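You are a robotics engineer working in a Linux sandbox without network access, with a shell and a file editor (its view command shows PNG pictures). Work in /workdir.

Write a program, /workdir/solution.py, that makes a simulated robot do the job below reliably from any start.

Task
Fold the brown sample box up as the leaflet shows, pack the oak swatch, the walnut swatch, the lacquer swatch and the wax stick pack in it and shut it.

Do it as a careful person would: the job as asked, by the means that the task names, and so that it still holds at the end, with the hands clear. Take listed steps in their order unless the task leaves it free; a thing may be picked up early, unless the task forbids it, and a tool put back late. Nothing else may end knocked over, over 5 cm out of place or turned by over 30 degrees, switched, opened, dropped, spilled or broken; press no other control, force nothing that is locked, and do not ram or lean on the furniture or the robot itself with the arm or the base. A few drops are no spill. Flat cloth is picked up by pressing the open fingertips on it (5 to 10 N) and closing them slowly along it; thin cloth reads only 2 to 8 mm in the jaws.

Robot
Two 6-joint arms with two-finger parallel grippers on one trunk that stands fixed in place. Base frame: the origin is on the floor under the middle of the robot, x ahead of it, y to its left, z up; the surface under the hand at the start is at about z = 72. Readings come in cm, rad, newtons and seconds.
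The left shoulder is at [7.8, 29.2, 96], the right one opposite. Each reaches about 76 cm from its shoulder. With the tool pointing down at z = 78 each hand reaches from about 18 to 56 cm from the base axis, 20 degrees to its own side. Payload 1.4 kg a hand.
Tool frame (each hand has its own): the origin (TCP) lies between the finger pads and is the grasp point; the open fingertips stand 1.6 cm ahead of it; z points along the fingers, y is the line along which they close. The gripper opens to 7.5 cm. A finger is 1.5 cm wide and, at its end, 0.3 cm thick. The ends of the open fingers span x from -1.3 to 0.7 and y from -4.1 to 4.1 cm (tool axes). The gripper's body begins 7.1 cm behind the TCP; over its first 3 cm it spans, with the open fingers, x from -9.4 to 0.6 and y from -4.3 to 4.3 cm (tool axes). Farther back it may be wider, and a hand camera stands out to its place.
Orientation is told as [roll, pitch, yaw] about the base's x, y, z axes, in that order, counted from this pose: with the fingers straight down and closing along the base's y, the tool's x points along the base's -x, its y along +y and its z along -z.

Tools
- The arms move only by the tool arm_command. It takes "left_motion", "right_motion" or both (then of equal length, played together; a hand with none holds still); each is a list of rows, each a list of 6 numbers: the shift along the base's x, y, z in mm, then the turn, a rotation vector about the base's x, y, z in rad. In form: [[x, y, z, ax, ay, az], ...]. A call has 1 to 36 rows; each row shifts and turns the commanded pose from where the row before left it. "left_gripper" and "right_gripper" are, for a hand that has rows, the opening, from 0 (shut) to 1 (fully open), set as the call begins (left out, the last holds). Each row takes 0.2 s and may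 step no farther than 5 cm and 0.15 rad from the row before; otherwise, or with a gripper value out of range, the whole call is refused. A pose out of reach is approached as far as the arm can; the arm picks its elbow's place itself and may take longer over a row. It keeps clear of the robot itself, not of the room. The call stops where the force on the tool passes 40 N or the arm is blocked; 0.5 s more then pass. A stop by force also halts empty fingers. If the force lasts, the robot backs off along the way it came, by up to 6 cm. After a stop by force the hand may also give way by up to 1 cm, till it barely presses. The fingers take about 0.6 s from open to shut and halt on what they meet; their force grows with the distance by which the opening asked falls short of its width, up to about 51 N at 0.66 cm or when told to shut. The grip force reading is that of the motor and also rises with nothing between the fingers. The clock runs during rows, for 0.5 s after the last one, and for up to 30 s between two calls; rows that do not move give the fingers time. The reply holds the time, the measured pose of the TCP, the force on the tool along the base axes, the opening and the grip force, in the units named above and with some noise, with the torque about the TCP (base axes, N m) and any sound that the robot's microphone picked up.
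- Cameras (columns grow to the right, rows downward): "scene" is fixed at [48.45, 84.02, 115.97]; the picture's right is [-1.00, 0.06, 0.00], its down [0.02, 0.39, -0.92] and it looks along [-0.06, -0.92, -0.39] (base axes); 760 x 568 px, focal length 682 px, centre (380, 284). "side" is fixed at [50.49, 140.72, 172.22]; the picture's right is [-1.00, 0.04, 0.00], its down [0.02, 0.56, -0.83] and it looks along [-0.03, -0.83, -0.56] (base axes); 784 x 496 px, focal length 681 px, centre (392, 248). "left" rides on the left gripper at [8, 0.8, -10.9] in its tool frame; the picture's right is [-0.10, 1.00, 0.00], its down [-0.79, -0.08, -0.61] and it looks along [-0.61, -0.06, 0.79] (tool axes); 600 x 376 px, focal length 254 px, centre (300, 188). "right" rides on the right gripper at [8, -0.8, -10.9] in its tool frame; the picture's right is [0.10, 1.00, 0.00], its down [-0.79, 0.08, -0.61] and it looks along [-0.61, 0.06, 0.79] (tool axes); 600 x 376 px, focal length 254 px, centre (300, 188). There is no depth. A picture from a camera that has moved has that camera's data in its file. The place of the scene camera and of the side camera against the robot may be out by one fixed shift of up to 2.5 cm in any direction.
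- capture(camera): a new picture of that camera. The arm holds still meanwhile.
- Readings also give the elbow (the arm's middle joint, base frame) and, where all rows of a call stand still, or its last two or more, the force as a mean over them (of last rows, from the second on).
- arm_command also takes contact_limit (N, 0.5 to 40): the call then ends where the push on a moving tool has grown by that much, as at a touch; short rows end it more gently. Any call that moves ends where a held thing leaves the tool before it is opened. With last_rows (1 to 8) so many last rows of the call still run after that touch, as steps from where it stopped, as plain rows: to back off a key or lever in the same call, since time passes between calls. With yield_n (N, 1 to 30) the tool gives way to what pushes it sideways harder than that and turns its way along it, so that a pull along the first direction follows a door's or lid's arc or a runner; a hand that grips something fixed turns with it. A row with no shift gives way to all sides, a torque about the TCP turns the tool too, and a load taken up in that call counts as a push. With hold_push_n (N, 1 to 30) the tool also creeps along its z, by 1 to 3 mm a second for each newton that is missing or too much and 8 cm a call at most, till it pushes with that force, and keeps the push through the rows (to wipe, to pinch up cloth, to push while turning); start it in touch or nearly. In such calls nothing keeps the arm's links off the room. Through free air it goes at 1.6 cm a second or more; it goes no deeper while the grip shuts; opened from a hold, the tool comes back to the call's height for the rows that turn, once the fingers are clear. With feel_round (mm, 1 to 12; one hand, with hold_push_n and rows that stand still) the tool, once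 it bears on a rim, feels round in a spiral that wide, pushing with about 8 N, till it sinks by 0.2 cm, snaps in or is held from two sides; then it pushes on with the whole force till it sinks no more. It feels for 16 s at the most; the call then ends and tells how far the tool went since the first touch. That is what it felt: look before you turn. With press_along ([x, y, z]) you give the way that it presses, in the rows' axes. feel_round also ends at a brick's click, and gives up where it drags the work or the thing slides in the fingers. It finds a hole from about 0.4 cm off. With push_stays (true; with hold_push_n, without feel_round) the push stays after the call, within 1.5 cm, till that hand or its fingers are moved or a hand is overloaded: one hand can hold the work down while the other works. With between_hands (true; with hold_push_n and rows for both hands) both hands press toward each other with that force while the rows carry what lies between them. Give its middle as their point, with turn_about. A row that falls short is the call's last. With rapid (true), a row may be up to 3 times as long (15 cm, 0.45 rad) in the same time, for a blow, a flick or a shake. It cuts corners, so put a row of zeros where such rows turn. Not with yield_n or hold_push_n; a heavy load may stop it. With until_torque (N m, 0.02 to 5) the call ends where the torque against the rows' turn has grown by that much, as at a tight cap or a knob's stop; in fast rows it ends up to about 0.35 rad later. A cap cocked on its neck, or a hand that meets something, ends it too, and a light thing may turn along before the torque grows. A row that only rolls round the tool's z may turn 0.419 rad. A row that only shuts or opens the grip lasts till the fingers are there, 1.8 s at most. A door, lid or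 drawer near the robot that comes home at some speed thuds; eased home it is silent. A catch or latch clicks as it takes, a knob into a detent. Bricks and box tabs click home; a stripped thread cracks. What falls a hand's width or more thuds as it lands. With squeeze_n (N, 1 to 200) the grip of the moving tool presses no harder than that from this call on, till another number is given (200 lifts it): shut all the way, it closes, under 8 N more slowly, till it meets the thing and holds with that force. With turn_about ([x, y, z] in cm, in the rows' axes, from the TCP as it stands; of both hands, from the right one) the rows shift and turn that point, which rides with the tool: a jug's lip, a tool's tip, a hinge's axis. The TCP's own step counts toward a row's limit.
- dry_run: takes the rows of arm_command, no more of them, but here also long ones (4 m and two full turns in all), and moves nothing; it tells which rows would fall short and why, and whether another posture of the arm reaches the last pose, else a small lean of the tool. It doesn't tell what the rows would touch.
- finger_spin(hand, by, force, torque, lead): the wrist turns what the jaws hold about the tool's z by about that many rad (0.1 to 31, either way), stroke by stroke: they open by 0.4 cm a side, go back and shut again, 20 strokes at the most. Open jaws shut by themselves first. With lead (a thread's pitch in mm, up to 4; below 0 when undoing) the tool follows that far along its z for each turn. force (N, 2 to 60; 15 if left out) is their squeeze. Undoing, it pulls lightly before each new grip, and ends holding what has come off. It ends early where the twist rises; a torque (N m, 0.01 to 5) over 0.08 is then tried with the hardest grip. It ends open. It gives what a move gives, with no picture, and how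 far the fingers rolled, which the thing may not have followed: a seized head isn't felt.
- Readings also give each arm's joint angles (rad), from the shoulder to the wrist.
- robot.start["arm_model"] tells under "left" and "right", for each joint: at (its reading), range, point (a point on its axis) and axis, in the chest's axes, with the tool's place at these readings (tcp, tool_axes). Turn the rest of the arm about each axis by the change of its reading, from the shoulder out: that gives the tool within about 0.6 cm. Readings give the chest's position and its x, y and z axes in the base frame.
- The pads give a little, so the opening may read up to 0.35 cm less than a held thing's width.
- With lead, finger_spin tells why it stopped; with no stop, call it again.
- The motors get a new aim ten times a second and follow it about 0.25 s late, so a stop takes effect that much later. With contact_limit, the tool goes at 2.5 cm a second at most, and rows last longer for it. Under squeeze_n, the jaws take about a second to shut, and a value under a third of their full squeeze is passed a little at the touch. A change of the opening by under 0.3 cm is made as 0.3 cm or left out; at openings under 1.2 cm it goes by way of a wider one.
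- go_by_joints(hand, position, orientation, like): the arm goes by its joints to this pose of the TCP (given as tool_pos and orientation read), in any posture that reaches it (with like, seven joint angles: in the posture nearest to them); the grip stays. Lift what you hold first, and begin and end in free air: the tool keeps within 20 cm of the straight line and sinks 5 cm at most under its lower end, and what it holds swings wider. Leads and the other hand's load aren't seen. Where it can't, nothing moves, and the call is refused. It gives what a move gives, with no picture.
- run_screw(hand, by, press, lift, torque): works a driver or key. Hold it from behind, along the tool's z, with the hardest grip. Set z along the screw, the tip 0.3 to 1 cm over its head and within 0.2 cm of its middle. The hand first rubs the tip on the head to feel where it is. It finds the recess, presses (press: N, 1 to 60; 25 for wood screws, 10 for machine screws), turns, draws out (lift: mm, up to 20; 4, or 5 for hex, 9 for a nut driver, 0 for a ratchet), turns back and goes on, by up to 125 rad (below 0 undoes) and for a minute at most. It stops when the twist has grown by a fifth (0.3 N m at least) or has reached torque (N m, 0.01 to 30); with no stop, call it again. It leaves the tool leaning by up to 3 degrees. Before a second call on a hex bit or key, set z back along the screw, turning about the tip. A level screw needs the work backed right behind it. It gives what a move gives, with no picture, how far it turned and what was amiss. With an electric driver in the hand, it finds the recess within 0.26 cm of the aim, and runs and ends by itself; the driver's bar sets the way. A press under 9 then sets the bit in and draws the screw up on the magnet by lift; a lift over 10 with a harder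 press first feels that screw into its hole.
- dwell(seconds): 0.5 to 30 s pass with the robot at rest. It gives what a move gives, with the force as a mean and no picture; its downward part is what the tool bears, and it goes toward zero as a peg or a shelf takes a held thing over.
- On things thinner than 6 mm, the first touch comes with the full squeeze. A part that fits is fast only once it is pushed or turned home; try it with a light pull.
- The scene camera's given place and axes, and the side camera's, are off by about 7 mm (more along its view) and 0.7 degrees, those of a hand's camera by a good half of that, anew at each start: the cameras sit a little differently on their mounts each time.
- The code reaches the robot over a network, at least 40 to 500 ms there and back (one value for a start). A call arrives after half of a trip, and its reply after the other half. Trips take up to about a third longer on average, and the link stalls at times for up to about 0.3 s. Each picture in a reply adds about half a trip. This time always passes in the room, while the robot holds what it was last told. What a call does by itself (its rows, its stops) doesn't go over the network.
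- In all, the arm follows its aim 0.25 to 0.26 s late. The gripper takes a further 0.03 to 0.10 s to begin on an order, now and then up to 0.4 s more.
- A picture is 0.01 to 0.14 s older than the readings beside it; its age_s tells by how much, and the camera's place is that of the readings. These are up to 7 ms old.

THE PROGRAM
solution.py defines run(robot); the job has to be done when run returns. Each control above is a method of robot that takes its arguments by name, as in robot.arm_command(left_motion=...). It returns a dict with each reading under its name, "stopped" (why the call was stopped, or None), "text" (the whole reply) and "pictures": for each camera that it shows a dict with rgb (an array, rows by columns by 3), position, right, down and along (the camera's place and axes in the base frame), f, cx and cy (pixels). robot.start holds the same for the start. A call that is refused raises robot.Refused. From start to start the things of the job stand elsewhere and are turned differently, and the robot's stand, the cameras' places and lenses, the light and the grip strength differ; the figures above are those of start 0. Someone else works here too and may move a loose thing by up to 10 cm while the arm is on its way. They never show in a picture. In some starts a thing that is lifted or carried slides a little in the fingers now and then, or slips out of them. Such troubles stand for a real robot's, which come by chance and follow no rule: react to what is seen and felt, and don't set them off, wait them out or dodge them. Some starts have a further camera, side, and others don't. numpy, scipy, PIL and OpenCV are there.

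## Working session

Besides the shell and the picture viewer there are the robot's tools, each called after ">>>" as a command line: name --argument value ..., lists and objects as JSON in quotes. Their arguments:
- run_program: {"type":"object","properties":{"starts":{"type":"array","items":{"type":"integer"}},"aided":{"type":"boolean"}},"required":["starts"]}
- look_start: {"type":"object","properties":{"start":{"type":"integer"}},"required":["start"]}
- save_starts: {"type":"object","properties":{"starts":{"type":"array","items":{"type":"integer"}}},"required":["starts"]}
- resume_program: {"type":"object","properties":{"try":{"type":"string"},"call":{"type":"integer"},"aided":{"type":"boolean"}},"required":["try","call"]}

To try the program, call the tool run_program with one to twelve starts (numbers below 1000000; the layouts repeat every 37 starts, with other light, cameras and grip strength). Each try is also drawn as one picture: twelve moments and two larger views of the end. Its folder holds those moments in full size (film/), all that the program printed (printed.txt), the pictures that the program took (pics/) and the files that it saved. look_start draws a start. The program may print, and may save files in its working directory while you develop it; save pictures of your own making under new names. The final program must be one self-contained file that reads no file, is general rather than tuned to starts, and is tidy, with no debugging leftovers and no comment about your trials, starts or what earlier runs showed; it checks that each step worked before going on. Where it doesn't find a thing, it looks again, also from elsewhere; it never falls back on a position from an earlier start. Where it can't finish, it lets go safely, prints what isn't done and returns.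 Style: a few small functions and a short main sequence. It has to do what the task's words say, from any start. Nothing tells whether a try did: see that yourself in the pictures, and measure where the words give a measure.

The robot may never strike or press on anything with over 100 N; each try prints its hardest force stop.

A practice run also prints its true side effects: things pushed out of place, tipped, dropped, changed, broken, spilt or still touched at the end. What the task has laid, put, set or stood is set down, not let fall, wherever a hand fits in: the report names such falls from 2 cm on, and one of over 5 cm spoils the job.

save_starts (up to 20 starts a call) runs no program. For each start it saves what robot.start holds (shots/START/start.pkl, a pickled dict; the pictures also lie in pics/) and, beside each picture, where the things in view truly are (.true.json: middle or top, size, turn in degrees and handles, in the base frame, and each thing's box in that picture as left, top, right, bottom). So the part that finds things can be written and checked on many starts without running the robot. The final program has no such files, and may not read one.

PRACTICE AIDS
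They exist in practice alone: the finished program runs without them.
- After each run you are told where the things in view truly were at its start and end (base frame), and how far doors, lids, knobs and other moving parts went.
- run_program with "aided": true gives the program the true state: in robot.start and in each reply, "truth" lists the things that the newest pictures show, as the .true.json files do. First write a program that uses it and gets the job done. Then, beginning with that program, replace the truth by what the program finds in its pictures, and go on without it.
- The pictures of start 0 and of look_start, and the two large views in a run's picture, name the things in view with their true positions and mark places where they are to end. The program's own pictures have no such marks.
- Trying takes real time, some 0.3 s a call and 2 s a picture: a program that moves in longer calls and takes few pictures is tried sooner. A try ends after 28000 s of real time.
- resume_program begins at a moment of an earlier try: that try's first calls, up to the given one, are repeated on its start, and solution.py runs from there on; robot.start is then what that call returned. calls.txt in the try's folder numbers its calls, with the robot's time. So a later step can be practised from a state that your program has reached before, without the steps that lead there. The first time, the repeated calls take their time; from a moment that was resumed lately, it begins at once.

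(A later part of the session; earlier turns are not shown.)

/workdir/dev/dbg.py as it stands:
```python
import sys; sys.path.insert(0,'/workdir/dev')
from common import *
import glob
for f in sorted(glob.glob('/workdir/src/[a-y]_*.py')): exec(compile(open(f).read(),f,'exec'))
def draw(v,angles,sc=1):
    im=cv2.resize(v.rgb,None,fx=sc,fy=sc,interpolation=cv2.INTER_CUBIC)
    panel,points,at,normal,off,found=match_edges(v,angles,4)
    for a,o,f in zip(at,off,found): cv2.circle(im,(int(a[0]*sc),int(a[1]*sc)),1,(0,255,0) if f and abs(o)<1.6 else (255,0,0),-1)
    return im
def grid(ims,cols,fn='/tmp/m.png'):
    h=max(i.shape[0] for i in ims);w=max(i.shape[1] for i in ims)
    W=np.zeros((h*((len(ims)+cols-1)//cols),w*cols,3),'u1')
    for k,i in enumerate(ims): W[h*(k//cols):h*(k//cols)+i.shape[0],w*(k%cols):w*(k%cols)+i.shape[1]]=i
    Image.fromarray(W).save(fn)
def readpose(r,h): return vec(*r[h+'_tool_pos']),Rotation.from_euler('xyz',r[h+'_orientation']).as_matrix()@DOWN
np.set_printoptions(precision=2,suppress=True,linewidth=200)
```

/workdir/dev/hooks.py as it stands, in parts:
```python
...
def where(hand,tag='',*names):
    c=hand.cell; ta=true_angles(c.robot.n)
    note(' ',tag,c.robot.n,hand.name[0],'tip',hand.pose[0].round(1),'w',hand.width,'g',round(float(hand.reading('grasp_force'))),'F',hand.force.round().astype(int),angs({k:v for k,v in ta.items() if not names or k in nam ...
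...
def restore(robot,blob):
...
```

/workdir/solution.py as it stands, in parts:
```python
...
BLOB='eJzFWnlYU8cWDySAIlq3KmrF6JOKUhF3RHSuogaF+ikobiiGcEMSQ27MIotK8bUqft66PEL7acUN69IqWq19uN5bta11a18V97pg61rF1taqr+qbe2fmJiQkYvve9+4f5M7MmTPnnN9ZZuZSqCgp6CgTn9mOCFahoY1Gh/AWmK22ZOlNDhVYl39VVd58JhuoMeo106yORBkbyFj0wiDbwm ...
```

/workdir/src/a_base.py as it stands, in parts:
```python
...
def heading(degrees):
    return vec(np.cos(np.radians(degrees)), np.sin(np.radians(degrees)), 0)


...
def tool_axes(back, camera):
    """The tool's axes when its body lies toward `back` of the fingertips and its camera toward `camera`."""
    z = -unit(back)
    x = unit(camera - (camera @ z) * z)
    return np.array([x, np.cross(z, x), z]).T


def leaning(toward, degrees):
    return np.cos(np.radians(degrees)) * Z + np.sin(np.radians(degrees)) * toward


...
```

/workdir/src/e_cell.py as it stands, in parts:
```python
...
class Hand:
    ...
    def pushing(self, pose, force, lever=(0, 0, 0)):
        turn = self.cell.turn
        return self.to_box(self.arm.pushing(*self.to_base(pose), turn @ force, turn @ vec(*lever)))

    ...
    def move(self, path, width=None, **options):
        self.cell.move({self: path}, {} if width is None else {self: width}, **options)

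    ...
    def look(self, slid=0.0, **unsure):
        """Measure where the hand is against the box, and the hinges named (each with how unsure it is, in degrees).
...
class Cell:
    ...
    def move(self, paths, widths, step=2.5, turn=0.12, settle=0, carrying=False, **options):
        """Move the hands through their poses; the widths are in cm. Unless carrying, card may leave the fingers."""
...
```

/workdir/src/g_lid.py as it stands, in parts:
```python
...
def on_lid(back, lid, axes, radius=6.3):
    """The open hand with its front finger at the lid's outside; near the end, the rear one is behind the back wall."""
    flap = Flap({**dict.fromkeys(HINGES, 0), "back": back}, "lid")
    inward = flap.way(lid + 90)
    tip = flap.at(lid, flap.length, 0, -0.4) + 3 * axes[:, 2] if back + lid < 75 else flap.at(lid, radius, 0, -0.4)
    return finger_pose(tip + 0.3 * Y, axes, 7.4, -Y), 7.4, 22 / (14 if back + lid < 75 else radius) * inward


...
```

```bash
cd /workdir; dev/log | grep -v -e around -e sight | cut -c1-150
```

```text
located 659 5 [36.65,-8.89] 170.91 boxerr [1.0,0.5] 0.1 front=90 top=80 inner=179 tuck=25 sideR=92 fearR=90 sideL=89 fearL=90 wingL=94
items oak [56.3,21.5] wal [45.4,16.6] lac [76.0,21.3] wax [67.3,8.9]
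--- roll tuck 105.08 right 0 0 1
look 662 r 0.81 off [1.1,-0.4,0.6] [2.8,0.1,-3.5] boxerr [0.3,-0.5] -0.5 tuck 24/25
  gripped 669 r tip [-0.0,29.2,0.3] w 0.0 g 39 F [-1,-1,4]  boxerr [0.3,-0.9] -0.5 tilt 1
look 672 r 0.78 off [1.0,-0.4,0.8] [2.5,0.3,-3.5] boxerr [0.1,-0.5] -1.0 tuck 11/10
--- pinch tuck right 0 1
look 674 r 0.84 off [0.9,-0.4,0.1] [3.1,0.3,-3.2] boxerr [0.6,-0.5] -0.5 tuck 9/10
  shut 679 r tip [-0.4,28.1,-0.1] w 5.8 g 19 F [0,1,27] tuck=11 boxerr [0.6,-0.1] -0.5
  rolled 680 r tip [-0.9,26.7,1.7] w 3.52 g 6 F [0,3,29] tuck=55 boxerr [0.6,-1.1] -0.5
  held 681 r tip [-0.9,26.8,1.7] w 3.46 g 18 F [0,3,28] tuck=54 boxerr [0.6,-1.1] -0.5
look 684 r 0.85 off [0.8,-0.5,0.2] [2.9,0.9,-3.2] boxerr [0.5,-0.9] 0.1 tuck 32/30
--- roll tuck 105.08 right 0 0 1
look 686 r 0.82 off [0.9,-0.5,0.6] [2.9,0.5,-3.3] boxerr [0.2,-0.9] -0.2 tuck 31/30
  gripped 693 r tip [0.0,27.7,1.9] w 0.23 g 53 F [1,0,10] tuck=54 boxerr [0.0,-1.3] -1.2
  rolled 694 r tip [-0.4,25.7,3.3] w 0.2 g 53 F [0,-2,11] tuck=101 boxerr [0.1,-1.0] -1.2
  held 695 r tip [-0.4,25.7,3.3] w 0.2 g 53 F [0,-1,11] tuck=102 boxerr [0.1,-1.0] -1.2
look 699 r 0.89 off [0.9,-0.6,0.5] [2.9,-0.2,-3.3] boxerr [0.3,-1.0] -0.6 tuck 60/60
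--- arrange wingR (37, -9) -170
--- steer sideR right 11 3 0 1
look 701 r 0.85 off [0.5,-1.0,-0.6] [1.7,1.6,-3.4] boxerr [0.9,-0.1] -0.7 sideR 92/92
  gripped 708 r tip [8.5,2.9,3.2] w 0.23 g 53 F [0,0,3] sideR=92 boxerr [0.8,-0.0] -0.7
  steered 711 r tip [7.9,2.6,3.3] w 0.26 g 53 F [1,1,4] sideR=92 boxerr [0.3,-1.1] 1.4 tilt 1
look 714 r 0.77 off [0.5,-1.0,-0.4] [1.3,2.2,-3.5] boxerr [0.9,-0.4] -0.3
--- steer sideR right 11 3 0 -1
look 716 r 0.73 off [0.7,-0.9,-0.3] [1.0,1.7,-3.4] boxerr [0.5,-0.4] -0.1 sideR 93/92
  gripped 721 r tip [8.8,3.1,3.4] w 0.2 g 54 F [1,1,0] sideR=92 boxerr [0.8,-0.4] -1.1 tilt 1
  steered 723 r tip [8.6,1.3,3.4] w 0.2 g 53 F [1,4,9] sideR=92 boxerr [0.3,-1.8] -1.4 tilt 4
TXT 725 right hand out of reach, approached as far as the arm can: row 1 (row 1: joint 6 at its end (1 is at the shoulder); short by 1.5 cm and 0.052 
look 726 r 0.53 off [0.7,-0.9,-0.3] [1.0,1.7,-3.4] boxerr [0.3,-1.9] -1.4
!!! FAILED 726 fold_flap wingR (1.5, 4, -0.5) 95 the box is not where it should be
TXT 728 right hand out of reach, approached as far as the arm can: row 4 (row 4: joint 6 at its end (1 is at the shoulder); short by 2.0 cm and 0.0 ra
located 737 5 [36.14,-7.37] -171.79 boxerr [0.3,-0.3] -0.2 front=90 top=80 inner=179 tuck=60 sideR=93 fearR=90 wingR=2 sideL=89 fearL=90 wingL=94
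items oak [55.6,21.1] wal [44.7,16.1] lac [75.4,20.8] wax [66.8,8.5]
--- arrange wingR (37, -9) -170
--- steer sideR right 11 3 0 -1
look 740 r 0.84 off [0.6,-0.9,-0.2] [0.8,1.9,-3.4] boxerr [0.4,-0.3] -0.2 sideR 93/92
  gripped 744 r tip [8.3,3.1,2.8] w 0.23 g 53 F [1,-1,1] sideR=92 boxerr [0.3,-0.3] -0.2
  steered 746 r tip [8.3,3.0,2.9] w 0.21 g 53 F [0,1,0] sideR=92 boxerr [0.4,-0.7] 1.8
look 749 r 0.79 off [0.6,-0.9,-0.2] [1.0,1.7,-3.6] boxerr [0.4,-0.5] -0.4
--- pinch wingR right 1.5 -1
look 751 r 0.9 off [0.7,-0.7,0.2] [2.0,0.3,-3.4] boxerr [0.2,-1.0] -0.0 wingR 3/1
  shut 756 r tip [10.5,20.8,-0.4] w 5.5 g 20 F [-2,0,26]  boxerr [0.4,-0.9] -0.0
  rolled 757 r tip [9.1,21.1,1.2] w 3.46 g 21 F [2,1,27] wingR=45 boxerr [0.2,-1.1] 1.0
  held 758 r tip [9.1,21.1,1.2] w 3.44 g 20 F [2,1,27] wingR=45 boxerr [0.2,-1.1] 1.0
look 761 r 0.87 off [0.7,-0.7,-0.0] [1.8,-0.4,-3.4] boxerr [0.3,-1.1] 0.8 wingR 23/21
--- roll wingR 130.21 right 1.5 0 -1
look 763 r 0.82 off [0.6,-0.7,0.3] [3.2,-0.5,-3.1] boxerr [0.5,-1.3] 1.4 wingR 23/21
  gripped 767 r tip [8.4,21.0,1.9] w 0.23 g 53 F [1,-1,10] wingR=46 boxerr [-0.5,-1.5] 3.4
  rolled 768 r tip [6.3,20.5,2.6] w 0.2 g 53 F [-1,1,5] wingR=129 boxerr [-0.6,-1.0] -1.6
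  held 769 r tip [6.3,20.5,2.6] w 0.2 g 53 F [-1,2,6] wingR=130 boxerr [-0.7,-1.0] -1.6
look 773 r 0.84 off [0.7,-0.7,-0.0] [2.5,-0.3,-3.1] boxerr [0.4,-1.0] 0.2 wingR 75/77
--- press wingR right 161.02 1.5 1
look 775 r 0.73 off [0.5,-0.8,-0.2] [1.4,0.8,-3.6] boxerr [0.5,-0.8] -0.6 wingR 76/77
  route 778 r tip [6.7,21.1,0.6] w 7.48 g 0 F [0,-1,4] wingR=77 boxerr [0.5,-0.8] -0.6
  route 779 r tip [6.7,21.0,0.4] w 7.46 g 0 F [2,-1,15] wingR=77 boxerr [0.5,-0.8] -0.6
  route 780 r tip [5.8,20.8,1.0] w 6.08 g 0 F [3,0,23] wingR=94 boxerr [0.6,-0.8] -0.6
  route 781 r tip [5.5,20.8,1.0] w 5.49 g 0 F [4,1,23] wingR=104 boxerr [0.6,-0.8] -0.6
  route 782 r tip [5.3,20.8,0.9] w 4.99 g 0 F [2,0,22] wingR=112 boxerr [0.6,-0.8] -0.6
  route 783 r tip [5.0,20.8,0.8] w 4.42 g 0 F [2,1,21] wingR=120 boxerr [0.6,-0.8] -0.6
  route 784 r tip [4.9,20.7,0.7] w 3.98 g 0 F [-1,1,22] wingR=130 boxerr [0.6,-0.8] -0.6
  route 785 r tip [4.7,20.8,0.5] w 3.44 g 0 F [0,1,22] wingR=142 boxerr [0.6,-0.8] -0.6
  route 786 r tip [4.6,20.9,0.4] w 2.98 g 0 F [-1,0,21] wingR=154 boxerr [0.6,-0.8] -0.6
  held 787 r tip [4.6,20.9,0.4] w 3.0 g 0 F [-1,0,21] wingR=154 boxerr [0.6,-0.8] -0.6
  route 788 r tip [5.0,20.9,0.9] w 3.98 g 0 F [-1,0,9] wingR=129 boxerr [0.6,-0.8] -0.6
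  route 789 r tip [5.5,20.9,1.1] w 5.04 g 0 F [-1,0,11] wingR=110 boxerr [0.6,-0.8] -0.6
  route 790 r tip [6.0,20.9,1.2] w 6.09 g 0 F [0,-1,11] wingR=92 boxerr [0.6,-0.8] -0.6
look 792 r 0.71 off [0.5,-0.8,-0.3] [1.5,0.9,-3.5] boxerr [0.5,-0.8] -0.3 wingR 91/92
--- raise right wingL 1.5 15 1 -35 [4.0,-1.0,0.3] 26 0 -45
look 795 l 0.62 off [-0.4,0.1,-0.1] [-2.9,-3.1,-0.2] boxerr [0.5,0.2] -1.4
  holding 796 l tip [4.3,-1.8,-0.0] w 0.0 g 35 F [0,-2,22]  boxerr [0.5,0.2] -1.4
look 798 r 0.85 off [0.5,-0.3,0.2] [1.9,0.8,-2.9] boxerr [0.8,-0.4] -0.4 wingL 95/93
  gripped 802 r tip [-7.9,21.3,2.3] w 0.24 g 21 F [-1,0,1] wingL=94 boxerr [0.8,-0.4] -0.4
  route 803 r tip [-8.0,20.6,4.8] w 0.24 g 21 F [-3,1,-3] wingL=94 boxerr [0.8,-0.4] -0.4
  route 804 r tip [-8.1,18.8,8.3] w 0.26 g 22 F [-1,2,-4] wingL=94 boxerr [0.8,-0.4] -0.4
  route 805 r tip [-8.1,15.9,11.4] w 0.26 g 22 F [-1,4,-2] wingL=94 back=40 boxerr [0.8,-0.4] -0.4
  route 806 r tip [-8.1,12.5,13.5] w 0.27 g 24 F [0,4,-1] wingL=94 back=56 boxerr [0.8,-0.4] -0.4
  route 807 r tip [-8.1,8.8,14.5] w 0.29 g 23 F [2,7,1] wingL=93 back=71 boxerr [0.8,-0.4] -0.4
  held 808 r tip [-8.2,8.6,14.5] w 0.27 g 23 F [-1,3,2] wingL=93 back=72 boxerr [0.9,-0.4] -0.4
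look 812 r 0.86 off [0.4,-0.3,-0.7] [0.4,0.3,-2.8] boxerr [1.0,-0.4] -0.2 back 30/32 lid 3/-0
CHECKPOINT raised call 814
--- carry walnut swatch left 90 22 1 [-3.2,3.3,0.3] -180
  picked 822 l tip [-11.3,-21.3,-0.0] w 4.46 g 14 F [0,0,1]  boxerr [1.0,-0.4] -0.2
look 825 l 0.45 off [-0.4,0.1,-0.1] [-2.9,-3.1,-0.2] boxerr [1.0,-0.4] -0.2
  set 831 l tip [-3.5,5.0,0.8] w 4.46 g 14 F [0,-1,0]  boxerr [0.7,0.0] -2.2
PACKED [-4.3,4.8,1.1] 1
--- carry oak swatch left 270 22 1 [3.2,3.3,0.3] -360
  picked 844 l tip [-23.9,-24.2,0.4] w 4.46 g 13 F [1,-1,0]  boxerr [0.6,-0.1] -2.2
look 847 l 0.42 off [-0.4,0.1,-0.1] [-2.9,-3.1,-0.2] boxerr [0.6,-0.1] -2.2
  set 851 l tip [3.0,4.9,1.1] w 4.46 g 13 F [1,-2,3]  boxerr [0.9,0.6] 0.8
PACKED [2.4,4.6,1.1] -2
--- drag wax stick pack left [9.36,-5.78,0.0] 52 90
  route 860 l tip [-32.6,-8.9,1.5] w 0.0 g 37 F [2,-2,1]  boxerr [0.9,0.6] 0.8
  route 861 l tip [-32.1,-9.0,0.6] w 0.0 g 37 F [2,-1,6]  boxerr [0.9,0.6] 0.8
  route 862 l tip [-29.0,-10.5,0.6] w 0.0 g 37 F [-2,1,5]  boxerr [0.9,0.6] 0.8
  route 863 l tip [-25.0,-13.0,-1.1] w 0.0 g 37 F [-3,2,3]  boxerr [0.9,0.6] 0.8
  route 864 l tip [-21.7,-15.1,-1.0] w 0.0 g 37 F [-2,2,2]  boxerr [0.9,0.6] 0.8
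--- drag wax stick pack left [9.32,-5.85,0.0] 52 90
  route 873 l tip [-32.4,-9.0,1.2] w 0.0 g 37 F [3,-3,2]  boxerr [0.9,0.6] 0.8
  route 874 l tip [-32.2,-9.3,0.6] w 0.0 g 37 F [-1,0,6]  boxerr [0.9,0.6] 0.8
  route 875 l tip [-29.3,-10.9,0.6] w 0.0 g 37 F [-3,1,5]  boxerr [0.9,0.6] 0.8
  route 876 l tip [-25.1,-13.4,-1.1] w 0.0 g 37 F [-3,3,3]  boxerr [0.9,0.6] 0.8
  route 877 l tip [-22.0,-15.4,-1.1] w 0.0 g 37 F [-2,2,3]  boxerr [0.9,0.6] 0.8
--- drag wax stick pack left [9.32,-5.84,0.0] 52 90
  route 890 l tip [-30.4,-10.0,1.4] w 0.0 g 41 F [0,0,0]  boxerr [0.9,0.6] 0.8
  route 891 l tip [-30.2,-10.4,0.6] w 0.0 g 41 F [1,-1,6]  boxerr [0.9,0.6] 0.8
  route 892 l tip [-27.0,-11.8,0.5] w 0.0 g 41 F [0,0,6]  boxerr [0.9,0.6] 0.8
  route 893 l tip [-23.2,-14.4,-1.1] w 0.0 g 40 F [-2,4,2]  boxerr [0.9,0.6] 0.8
  route 894 l tip [-19.9,-16.5,-1.1] w 0.0 g 41 F [-2,3,2]  boxerr [0.9,0.6] 0.8
--- carry wax stick pack left 270 42 1 [-3.2,-2.6,0.3] -360
  picked 910 l tip [-30.2,-11.3,-0.0] w 3.93 g 12 F [0,0,0]  boxerr [0.9,0.6] 0.8
look 913 l 0.75 off [-0.1,0.3,0.4] [-2.4,-3.2,-0.8] boxerr [0.5,0.5] 0.2
  set 920 l tip [-3.3,-1.7,0.7] w 3.93 g 12 F [1,0,1]  boxerr [0.5,0.5] 0.2
PACKED [-3.2,-1.4,1.1] -1
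CHECKPOINT packed call 922
--- shut 30 90 -12 [-0.0,0.71,-0.71] [1.0,0.0,-0.0]
look 924 l 0.79 off [-0.1,0.4,0.4] [-2.7,-3.4,-0.9] boxerr [0.5,0.3] 0.1 back 31/31
  route 928 l tip [0.4,-7.7,4.6] w 0.87 g 0 F [0,-1,1] front=90 boxerr [0.5,0.3] 0.1
  route 929 l tip [0.3,-7.8,4.3] w 0.93 g 3 F [0,-4,13] front=91 boxerr [0.5,0.4] 0.1
look 931 r 0.88 off [0.5,-0.2,-0.2] [3.5,0.9,-3.3] boxerr [-0.1,0.3] -0.5 back 26/31 lid 4/-0
  route 933 r tip [0.6,26.2,5.0] w 7.41 g 0 F [0,1,0]  boxerr [-0.1,0.3] -0.5
  route 934 r tip [0.5,23.5,8.5] w 7.41 g 0 F [0,1,0] lid=2 boxerr [-0.1,0.3] -0.5
  route 935 r tip [0.7,20.3,11.4] w 7.4 g 0 F [-1,1,-1] lid=4 boxerr [-0.1,0.3] -0.5
  route 936 r tip [0.6,16.6,13.5] w 7.4 g 0 F [-2,0,0] lid=6 boxerr [-0.1,0.3] -0.5
  route 937 r tip [0.6,13.4,14.4] w 7.4 g 0 F [0,0,0] lid=7 boxerr [-0.1,0.3] -0.5
  route 938 r tip [0.4,9.9,14.5] w 7.4 g 0 F [-2,2,0] lid=8 boxerr [-0.1,0.3] -0.5
  route 939 r tip [0.3,8.3,12.3] w 7.4 g 0 F [0,1,0] lid=17 back=90 boxerr [-0.1,0.3] -0.5
  route 940 r tip [0.2,7.7,10.0] w 7.41 g 0 F [0,1,3] lid=25 back=90 boxerr [-0.1,0.3] -0.5
  route 941 r tip [0.3,6.8,8.9] w 7.41 g 0 F [0,1,2] lid=34 back=90 boxerr [-0.1,0.3] -0.5
  route 942 r tip [0.3,5.9,7.8] w 7.41 g 0 F [-1,0,2] lid=43 back=90 boxerr [-0.1,0.3] -0.5
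  route 943 r tip [0.3,5.3,6.9] w 7.41 g 0 F [-1,0,2] lid=51 back=90 boxerr [-0.1,0.3] -0.5
  route 945 r tip [0.3,5.1,6.2] w 7.42 g 0 F [1,0,2] tuck=56 lid=57 back=90 boxerr [-0.1,0.3] -0.5
look 947 l 0.45 off [-0.2,0.3,0.4] [-2.7,-3.4,-0.9] boxerr [-0.1,0.3] -0.5 lid 68/57 tuck 60/56
  tuck 950 r tip [0.3,5.0,6.2] w 7.41 g 0 F [1,0,1] tuck=60 lid=57 back=90 boxerr [-0.1,0.3] -0.5
       950 l tip [0.1,-7.6,8.6] w 0.87 g 0 F [0,-1,0]  boxerr [-0.1,0.3] -0.5
  tuck 951 r tip [0.3,5.0,6.3] w 7.4 g 0 F [2,2,2] tuck=70 lid=57 back=90 boxerr [-0.1,0.3] -0.5
       951 l tip [0.0,-7.3,8.1] w 0.85 g 0 F [-1,-2,0]  boxerr [-0.1,0.3] -0.5
  tuck 952 r tip [0.3,4.9,6.3] w 7.4 g 0 F [0,3,3] tuck=82 lid=56 back=90 boxerr [-0.1,0.2] -0.5
       952 l tip [0.0,-6.7,7.6] w 0.85 g 0 F [0,-4,0]  boxerr [-0.1,0.2] -0.5
  tuck 953 r tip [0.2,4.7,6.4] w 7.4 g 0 F [0,4,4] tuck=100 lid=55 back=90 boxerr [-0.2,0.0] -0.5
       953 l tip [0.0,-5.8,7.3] w 0.85 g 0 F [1,-3,-1]  boxerr [-0.2,0.0] -0.5
  tuck 954 r tip [0.2,4.6,6.3] w 7.4 g 0 F [-1,4,5] tuck=106 lid=56 back=90 boxerr [-0.2,0.0] -0.5
       954 l tip [-0.0,-5.4,7.0] w 0.85 g 0 F [1,-3,0]  boxerr [-0.2,0.0] -0.5
  tuck 955 r tip [0.2,4.4,6.1] w 7.4 g 0 F [0,4,4] tuck=110 lid=58 back=90 boxerr [-0.2,-0.1] -0.5
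       955 l tip [-0.0,-5.3,6.4] w 0.85 g 0 F [0,-3,-1]  boxerr [-0.2,-0.1] -0.5
  tuck 956 r tip [0.2,4.4,5.9] w 7.4 g 0 F [1,3,7] tuck=112 lid=59 back=90 boxerr [-0.2,-0.1] -0.5
       956 l tip [-0.1,-5.2,5.9] w 0.85 g 0 F [0,-2,0]  boxerr [-0.2,-0.1] -0.5
  left off 957 r tip [0.3,4.6,5.8] w 7.41 g 0 F [-1,0,8] tuck=43 lid=59 back=90 boxerr [-0.2,-0.1] -0.5
  route 958 r tip [0.2,4.6,5.7] w 7.4 g 0 F [2,1,15] tuck=42 lid=59 wingR=92 back=90 boxerr [-0.2,-0.1] -0.5
  route 959 r tip [0.3,4.6,5.6] w 7.4 g 0 F [2,0,18] tuck=42 lid=59 wingR=92 back=90 boxerr [-0.2,-0.1] -0.5
  route 960 r tip [0.3,4.6,5.5] w 7.38 g 0 F [0,2,22] tuck=42 lid=60 wingR=92 back=90 boxerr [-0.2,-0.1] -0.5
  held 961 r tip [0.3,4.6,5.5] w 7.36 g 0 F [0,2,22] tuck=41 lid=60 back=90 boxerr [-0.2,-0.1] -1.5
look 963 r 0.11 off [0.5,-0.2,-0.2] [3.5,0.9,-3.3] boxerr [-0.2,-0.3] -1.5 lid 90/41 back 90/70
CHECKPOINT shut call 963
END tuck=51 lid=33 wingL=94 wingR=92 back=49 sideL=89 sideR=91 inner=179 front=90 top=79 fearR=90 fearL=90
```

```bash
cd /workdir
cat dev/looks.py; python3 dev/looks.py 947 825 847 726
```

```text
# looks.py [run dir] n n n : draw the fitted model on these looks -> /tmp/m.png
import sys,subprocess,pickle
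exec(open('/workdir/dev/dbg.py').read())
a=sys.argv[1:]
d=a.pop(0) if not a[0].isdigit() else subprocess.getoutput('/workdir/dev/last')
LK=[l for l in pickle.load(open(d+'/looks.pkl','rb')) if str(l['n']) in a]
ims=[]
for l in LK:
    v=View(dict(rgb=l['rgb'],position=l['eye'],right=l['axes'][:,0],down=l['axes'][:,1],along=l['axes'][:,2],f=l['f'],cx=l['centre'][0],cy=l['centre'][1]))
    im=cv2.resize(np.ascontiguousarray(l['rgb'][...,::-1]),None,fx=1.3,fy=1.3)
    panel,points,at,normal,offset,found=match_edges(v,l['angles'],4)
    for p,o,f in zip(at,offset,found): cv2.circle(im,tuple(int(x*1.3*8) for x in p),10,(0,255,0) if f and abs(o)<1.6 else (0,0,255),-1,cv2.LINE_AA,3)
    cv2.putText(im,'%d %s'%(l['n'],l['hand']),(5,20),0,.6,(255,0,255),2); ims.append(im)
while len(ims)%2 and len(ims)>1: ims.append(ims[0]*0)
cv2.imwrite('/tmp/m.png',np.vstack([np.hstack(ims[i:i+2]) for i in range(0,len(ims),2)]))
```

View /tmp/m.png

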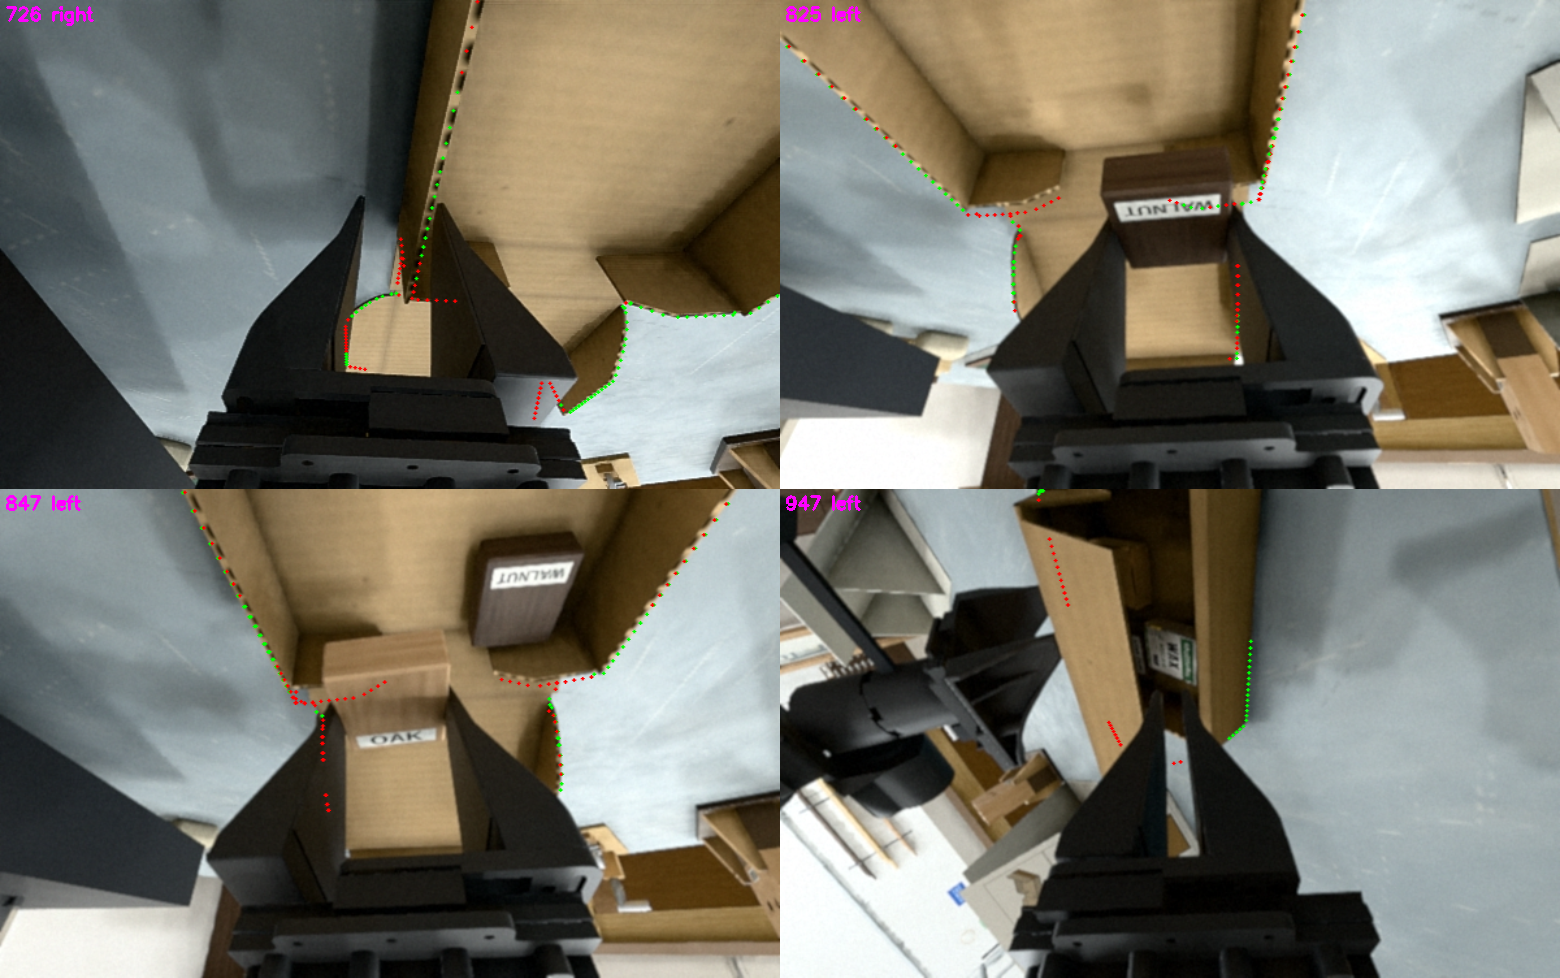

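```bash
cd /workdir && cat > dev/x14.py <<'E'
def job(robot):
    cell=restore(robot,BLOB); L,R=cell.left,cell.right
    axes=tool_axes(leaning(heading(90),30),heading(-12)); brace=tool_axes(leaning(heading(-90),45),heading(0))
    cell.angles.update(back=90,lid=60,tuck=57)
    with suppress(Lost): R.look(0.2,lid=10)
    extra=0
    R.move([R.pushing(on_lid(89,70,axes)[0],on_lid(89,70,axes)[2])]); where(R,'a','lid')
    tip,ax=R.pose
    for _ in range(3):
        pose,w,f=on_lid(89,70+extra,axes)
        cell.angles['lid']=62
        with suppress(Lost): R.look(0.2,lid=10)
        extra+=4
        R.move([R.pushing(on_lid(89,70+extra,axes)[0],f)]); where(R,'b','lid')
E
dev/cp 061 945; dev/go x14.py 17 cp.pkl
```

```text
/workdir/runs/061_start17
END front=90 top=79 fearR=90 sideR=91 inner=179 fearL=91 sideL=89 back=90 tuck=56 lid=57 wingL=94 wingR=92

0.0s
```

>>> resume_program --try "061_start17" --call 945 --aided true

```text
start 17: the program ran to its end; ended at 1921 s after 8 calls; force stops 0; side effects: samples lid is still touched; picture: runs/062_start17/film.png
truly, at the start (base frame, cm): brown sample box middle [38.3, -12.4, 72.1], turned -134.0 degrees; oak swatch middle [55.4, 20.8, 72.9], turned 96.0 degrees; brown sample box inside top [38.4, -12.6, 72.3], turned -134.0 degrees; walnut swatch middle [44.4, 15.7, 72.9], turned 167.0 degrees; lacquer swatch middle [75.2, 20.5, 72.9], turned 99.0 degrees; wax stick pack middle [66.4, 8.3, 72.9], turned 107.0 degrees; brown sample box front wall middle [31.1, -5.4, 72.1], turned to -0.0 degrees (shut 90.0, open 0.0); brown sample box wall top middle [29.2, -3.6, 72.1], turned to -0.0 degrees (shut 90.0, open 0.0); brown sample box right front ear middle [23.3, -13.2, 72.1], turned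 to -0.0 degrees (shut 90.0, open 0.0); brown sample box right side middle [30.6, -20.3, 72.1], turned to 0.0 degrees (shut 90.0, open 0.0); brown sample box inner wall middle [27.3, -1.7, 72.1], turned to 0.0 degrees (shut 90.0, open 0.0); brown sample box left front ear middle [38.6, 2.6, 72.1], turned to -0.0 degrees (shut 90.0, open 0.0); brown sample box left side middle [46.0, -4.5, 72.1], turned to 0.0 degrees (shut 90.0, open 0.0); brown sample box back wall middle [45.5, -19.4, 72.1], turned to -0.0 degrees (shut 90.0, open 0.0); brown sample box right back ear middle [37.8, -27.3, 72.1], turned to 0.0 degrees (shut 90.0, open 0.0); brown sample box left back ear middle [53.1, -11.5, 72.1], turned to 0.0 degrees (shut 90.0, open 0.0)
truly, at the end (base frame, cm): brown sample box middle [36.4, -8.6, 72.1], turned -167.0 degrees; oak swatch middle [35.1, -13.4, 73.2], turned 10.0 degrees; brown sample box inside top [36.5, -8.8, 72.3], turned -167.0 degrees; walnut swatch middle [41.6, -11.9, 73.2], turned -166.0 degrees; lacquer swatch middle [75.2, 20.5, 72.9], turned 99.0 degrees; wax stick pack middle [39.3, -6.6, 73.2], turned 11.0 degrees; brown sample box back wall middle [38.1, -16.0, 74.5], turned to 90.5 degrees (shut 90.0, open 0.0); brown sample box lid middle [36.6, -9.4, 79.1], turned to 71.2 degrees (shut 90.0, open 0.0); brown sample box lid flap middle [34.8, -1.3, 80.2], turned to 55.5 degrees (shut 90.0, open 0.0); brown sample box right back ear middle [32.2, -17.0, 74.4], turned to 90.0 degrees (shut 90.0, open 0.0); brown sample box wall top middle [34.8, -1.4, 76.9], turned to 79.4 degrees (shut 90.0, open 0.0); brown sample box left back ear middle [43.9, -14.4, 74.6], turned to 90.0 degrees (shut 90.0, open 0.0); brown sample box front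 wall middle [34.8, -1.1, 74.5], turned to 89.5 degrees (shut 90.0, open 0.0); brown sample box right lid wing middle [28.5, -10.3, 77.5], turned to 92.2 degrees (shut 90.0, open 0.0); brown sample box right side middle [28.0, -10.5, 74.5], turned to 91.2 degrees (shut 90.0, open 0.0); brown sample box left lid wing middle [44.3, -6.8, 77.5], turned to 93.7 degrees (shut 90.0, open 0.0)
truly, parts that move: brown sample box front wall turns from 90 (shut) to 0 (open) degrees: -0 at the start, -0 to 90.6 on the way, 89.5 at the end; brown sample box wall top turns from 90 (shut) to 0 (open) degrees: -0 at the start, -0 to 79.6 on the way, 79.4 at the end; brown sample box right front ear turns from 90 (shut) to 0 (open) degrees: -0 at the start, -0 to -0 on the way, -0 at the end; brown sample box right side turns from 90 (shut) to 0 (open) degrees: 0 at the start, 0 to 91.7 on the way, 91.2 at the end; brown sample box inner wall turns from 90 (shut) to 0 (open) degrees: 0 at the start, 0 to 0 on the way, 0 at the end; brown sample box left front ear turns from 90 (shut) to 0 (open) degrees: -0 at the start, -0 to -0 on the way, -0 at the end; brown sample box left side turns from 90 (shut) to 0 (open) degrees: 0 at the start, 0 to 89 on the way, 88.8 at the end; brown sample box back wall turns from 90 (shut) to 0 (open) degrees: -0 at the start, -1 to 90.5 on the way, 90.5 at the end
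```

```bash
cd /workdir && dev/log; python3 dev/looks.py 946 948 950 952
```

```text
look 946 r 0.77 off [0.4,-0.1,-0.0] [2.3,2.5,-2.8] boxerr [-0.1,0.2] -0.2 lid 60/57
  a 947 r tip [0.5,5.0,5.7] w 7.42 g 1 F [2,-1,2] lid=61 boxerr [-0.1,0.2] -0.2
look 948 r 0.82 off [0.3,0.0,0.1] [1.9,2.5,-2.5] boxerr [-0.1,0.1] -0.1 lid 64/61
  b 949 r tip [0.5,4.8,5.8] w 7.42 g 0 F [0,-1,3] lid=62 boxerr [-0.1,0.1] -0.1
look 950 r 0.84 off [0.2,-0.0,0.2] [1.4,2.5,-2.6] boxerr [-0.0,0.1] -0.1 lid 64/62
  b 951 r tip [0.6,4.7,5.3] w 7.42 g 0 F [1,0,3] lid=66 boxerr [-0.0,0.1] -0.1
look 952 r 0.85 off [0.2,-0.1,0.4] [1.1,2.4,-2.6] boxerr [-0.0,0.1] -0.1 lid 68/66
  b 953 r tip [0.6,4.8,4.8] w 7.42 g 1 F [1,-1,0] lid=71 boxerr [-0.0,0.1] -0.1
END lid=71 back=90 tuck=56 top=79 front=90 wingR=92 wingL=94 sideR=91 sideL=89 inner=179 fearR=90 fearL=91
```

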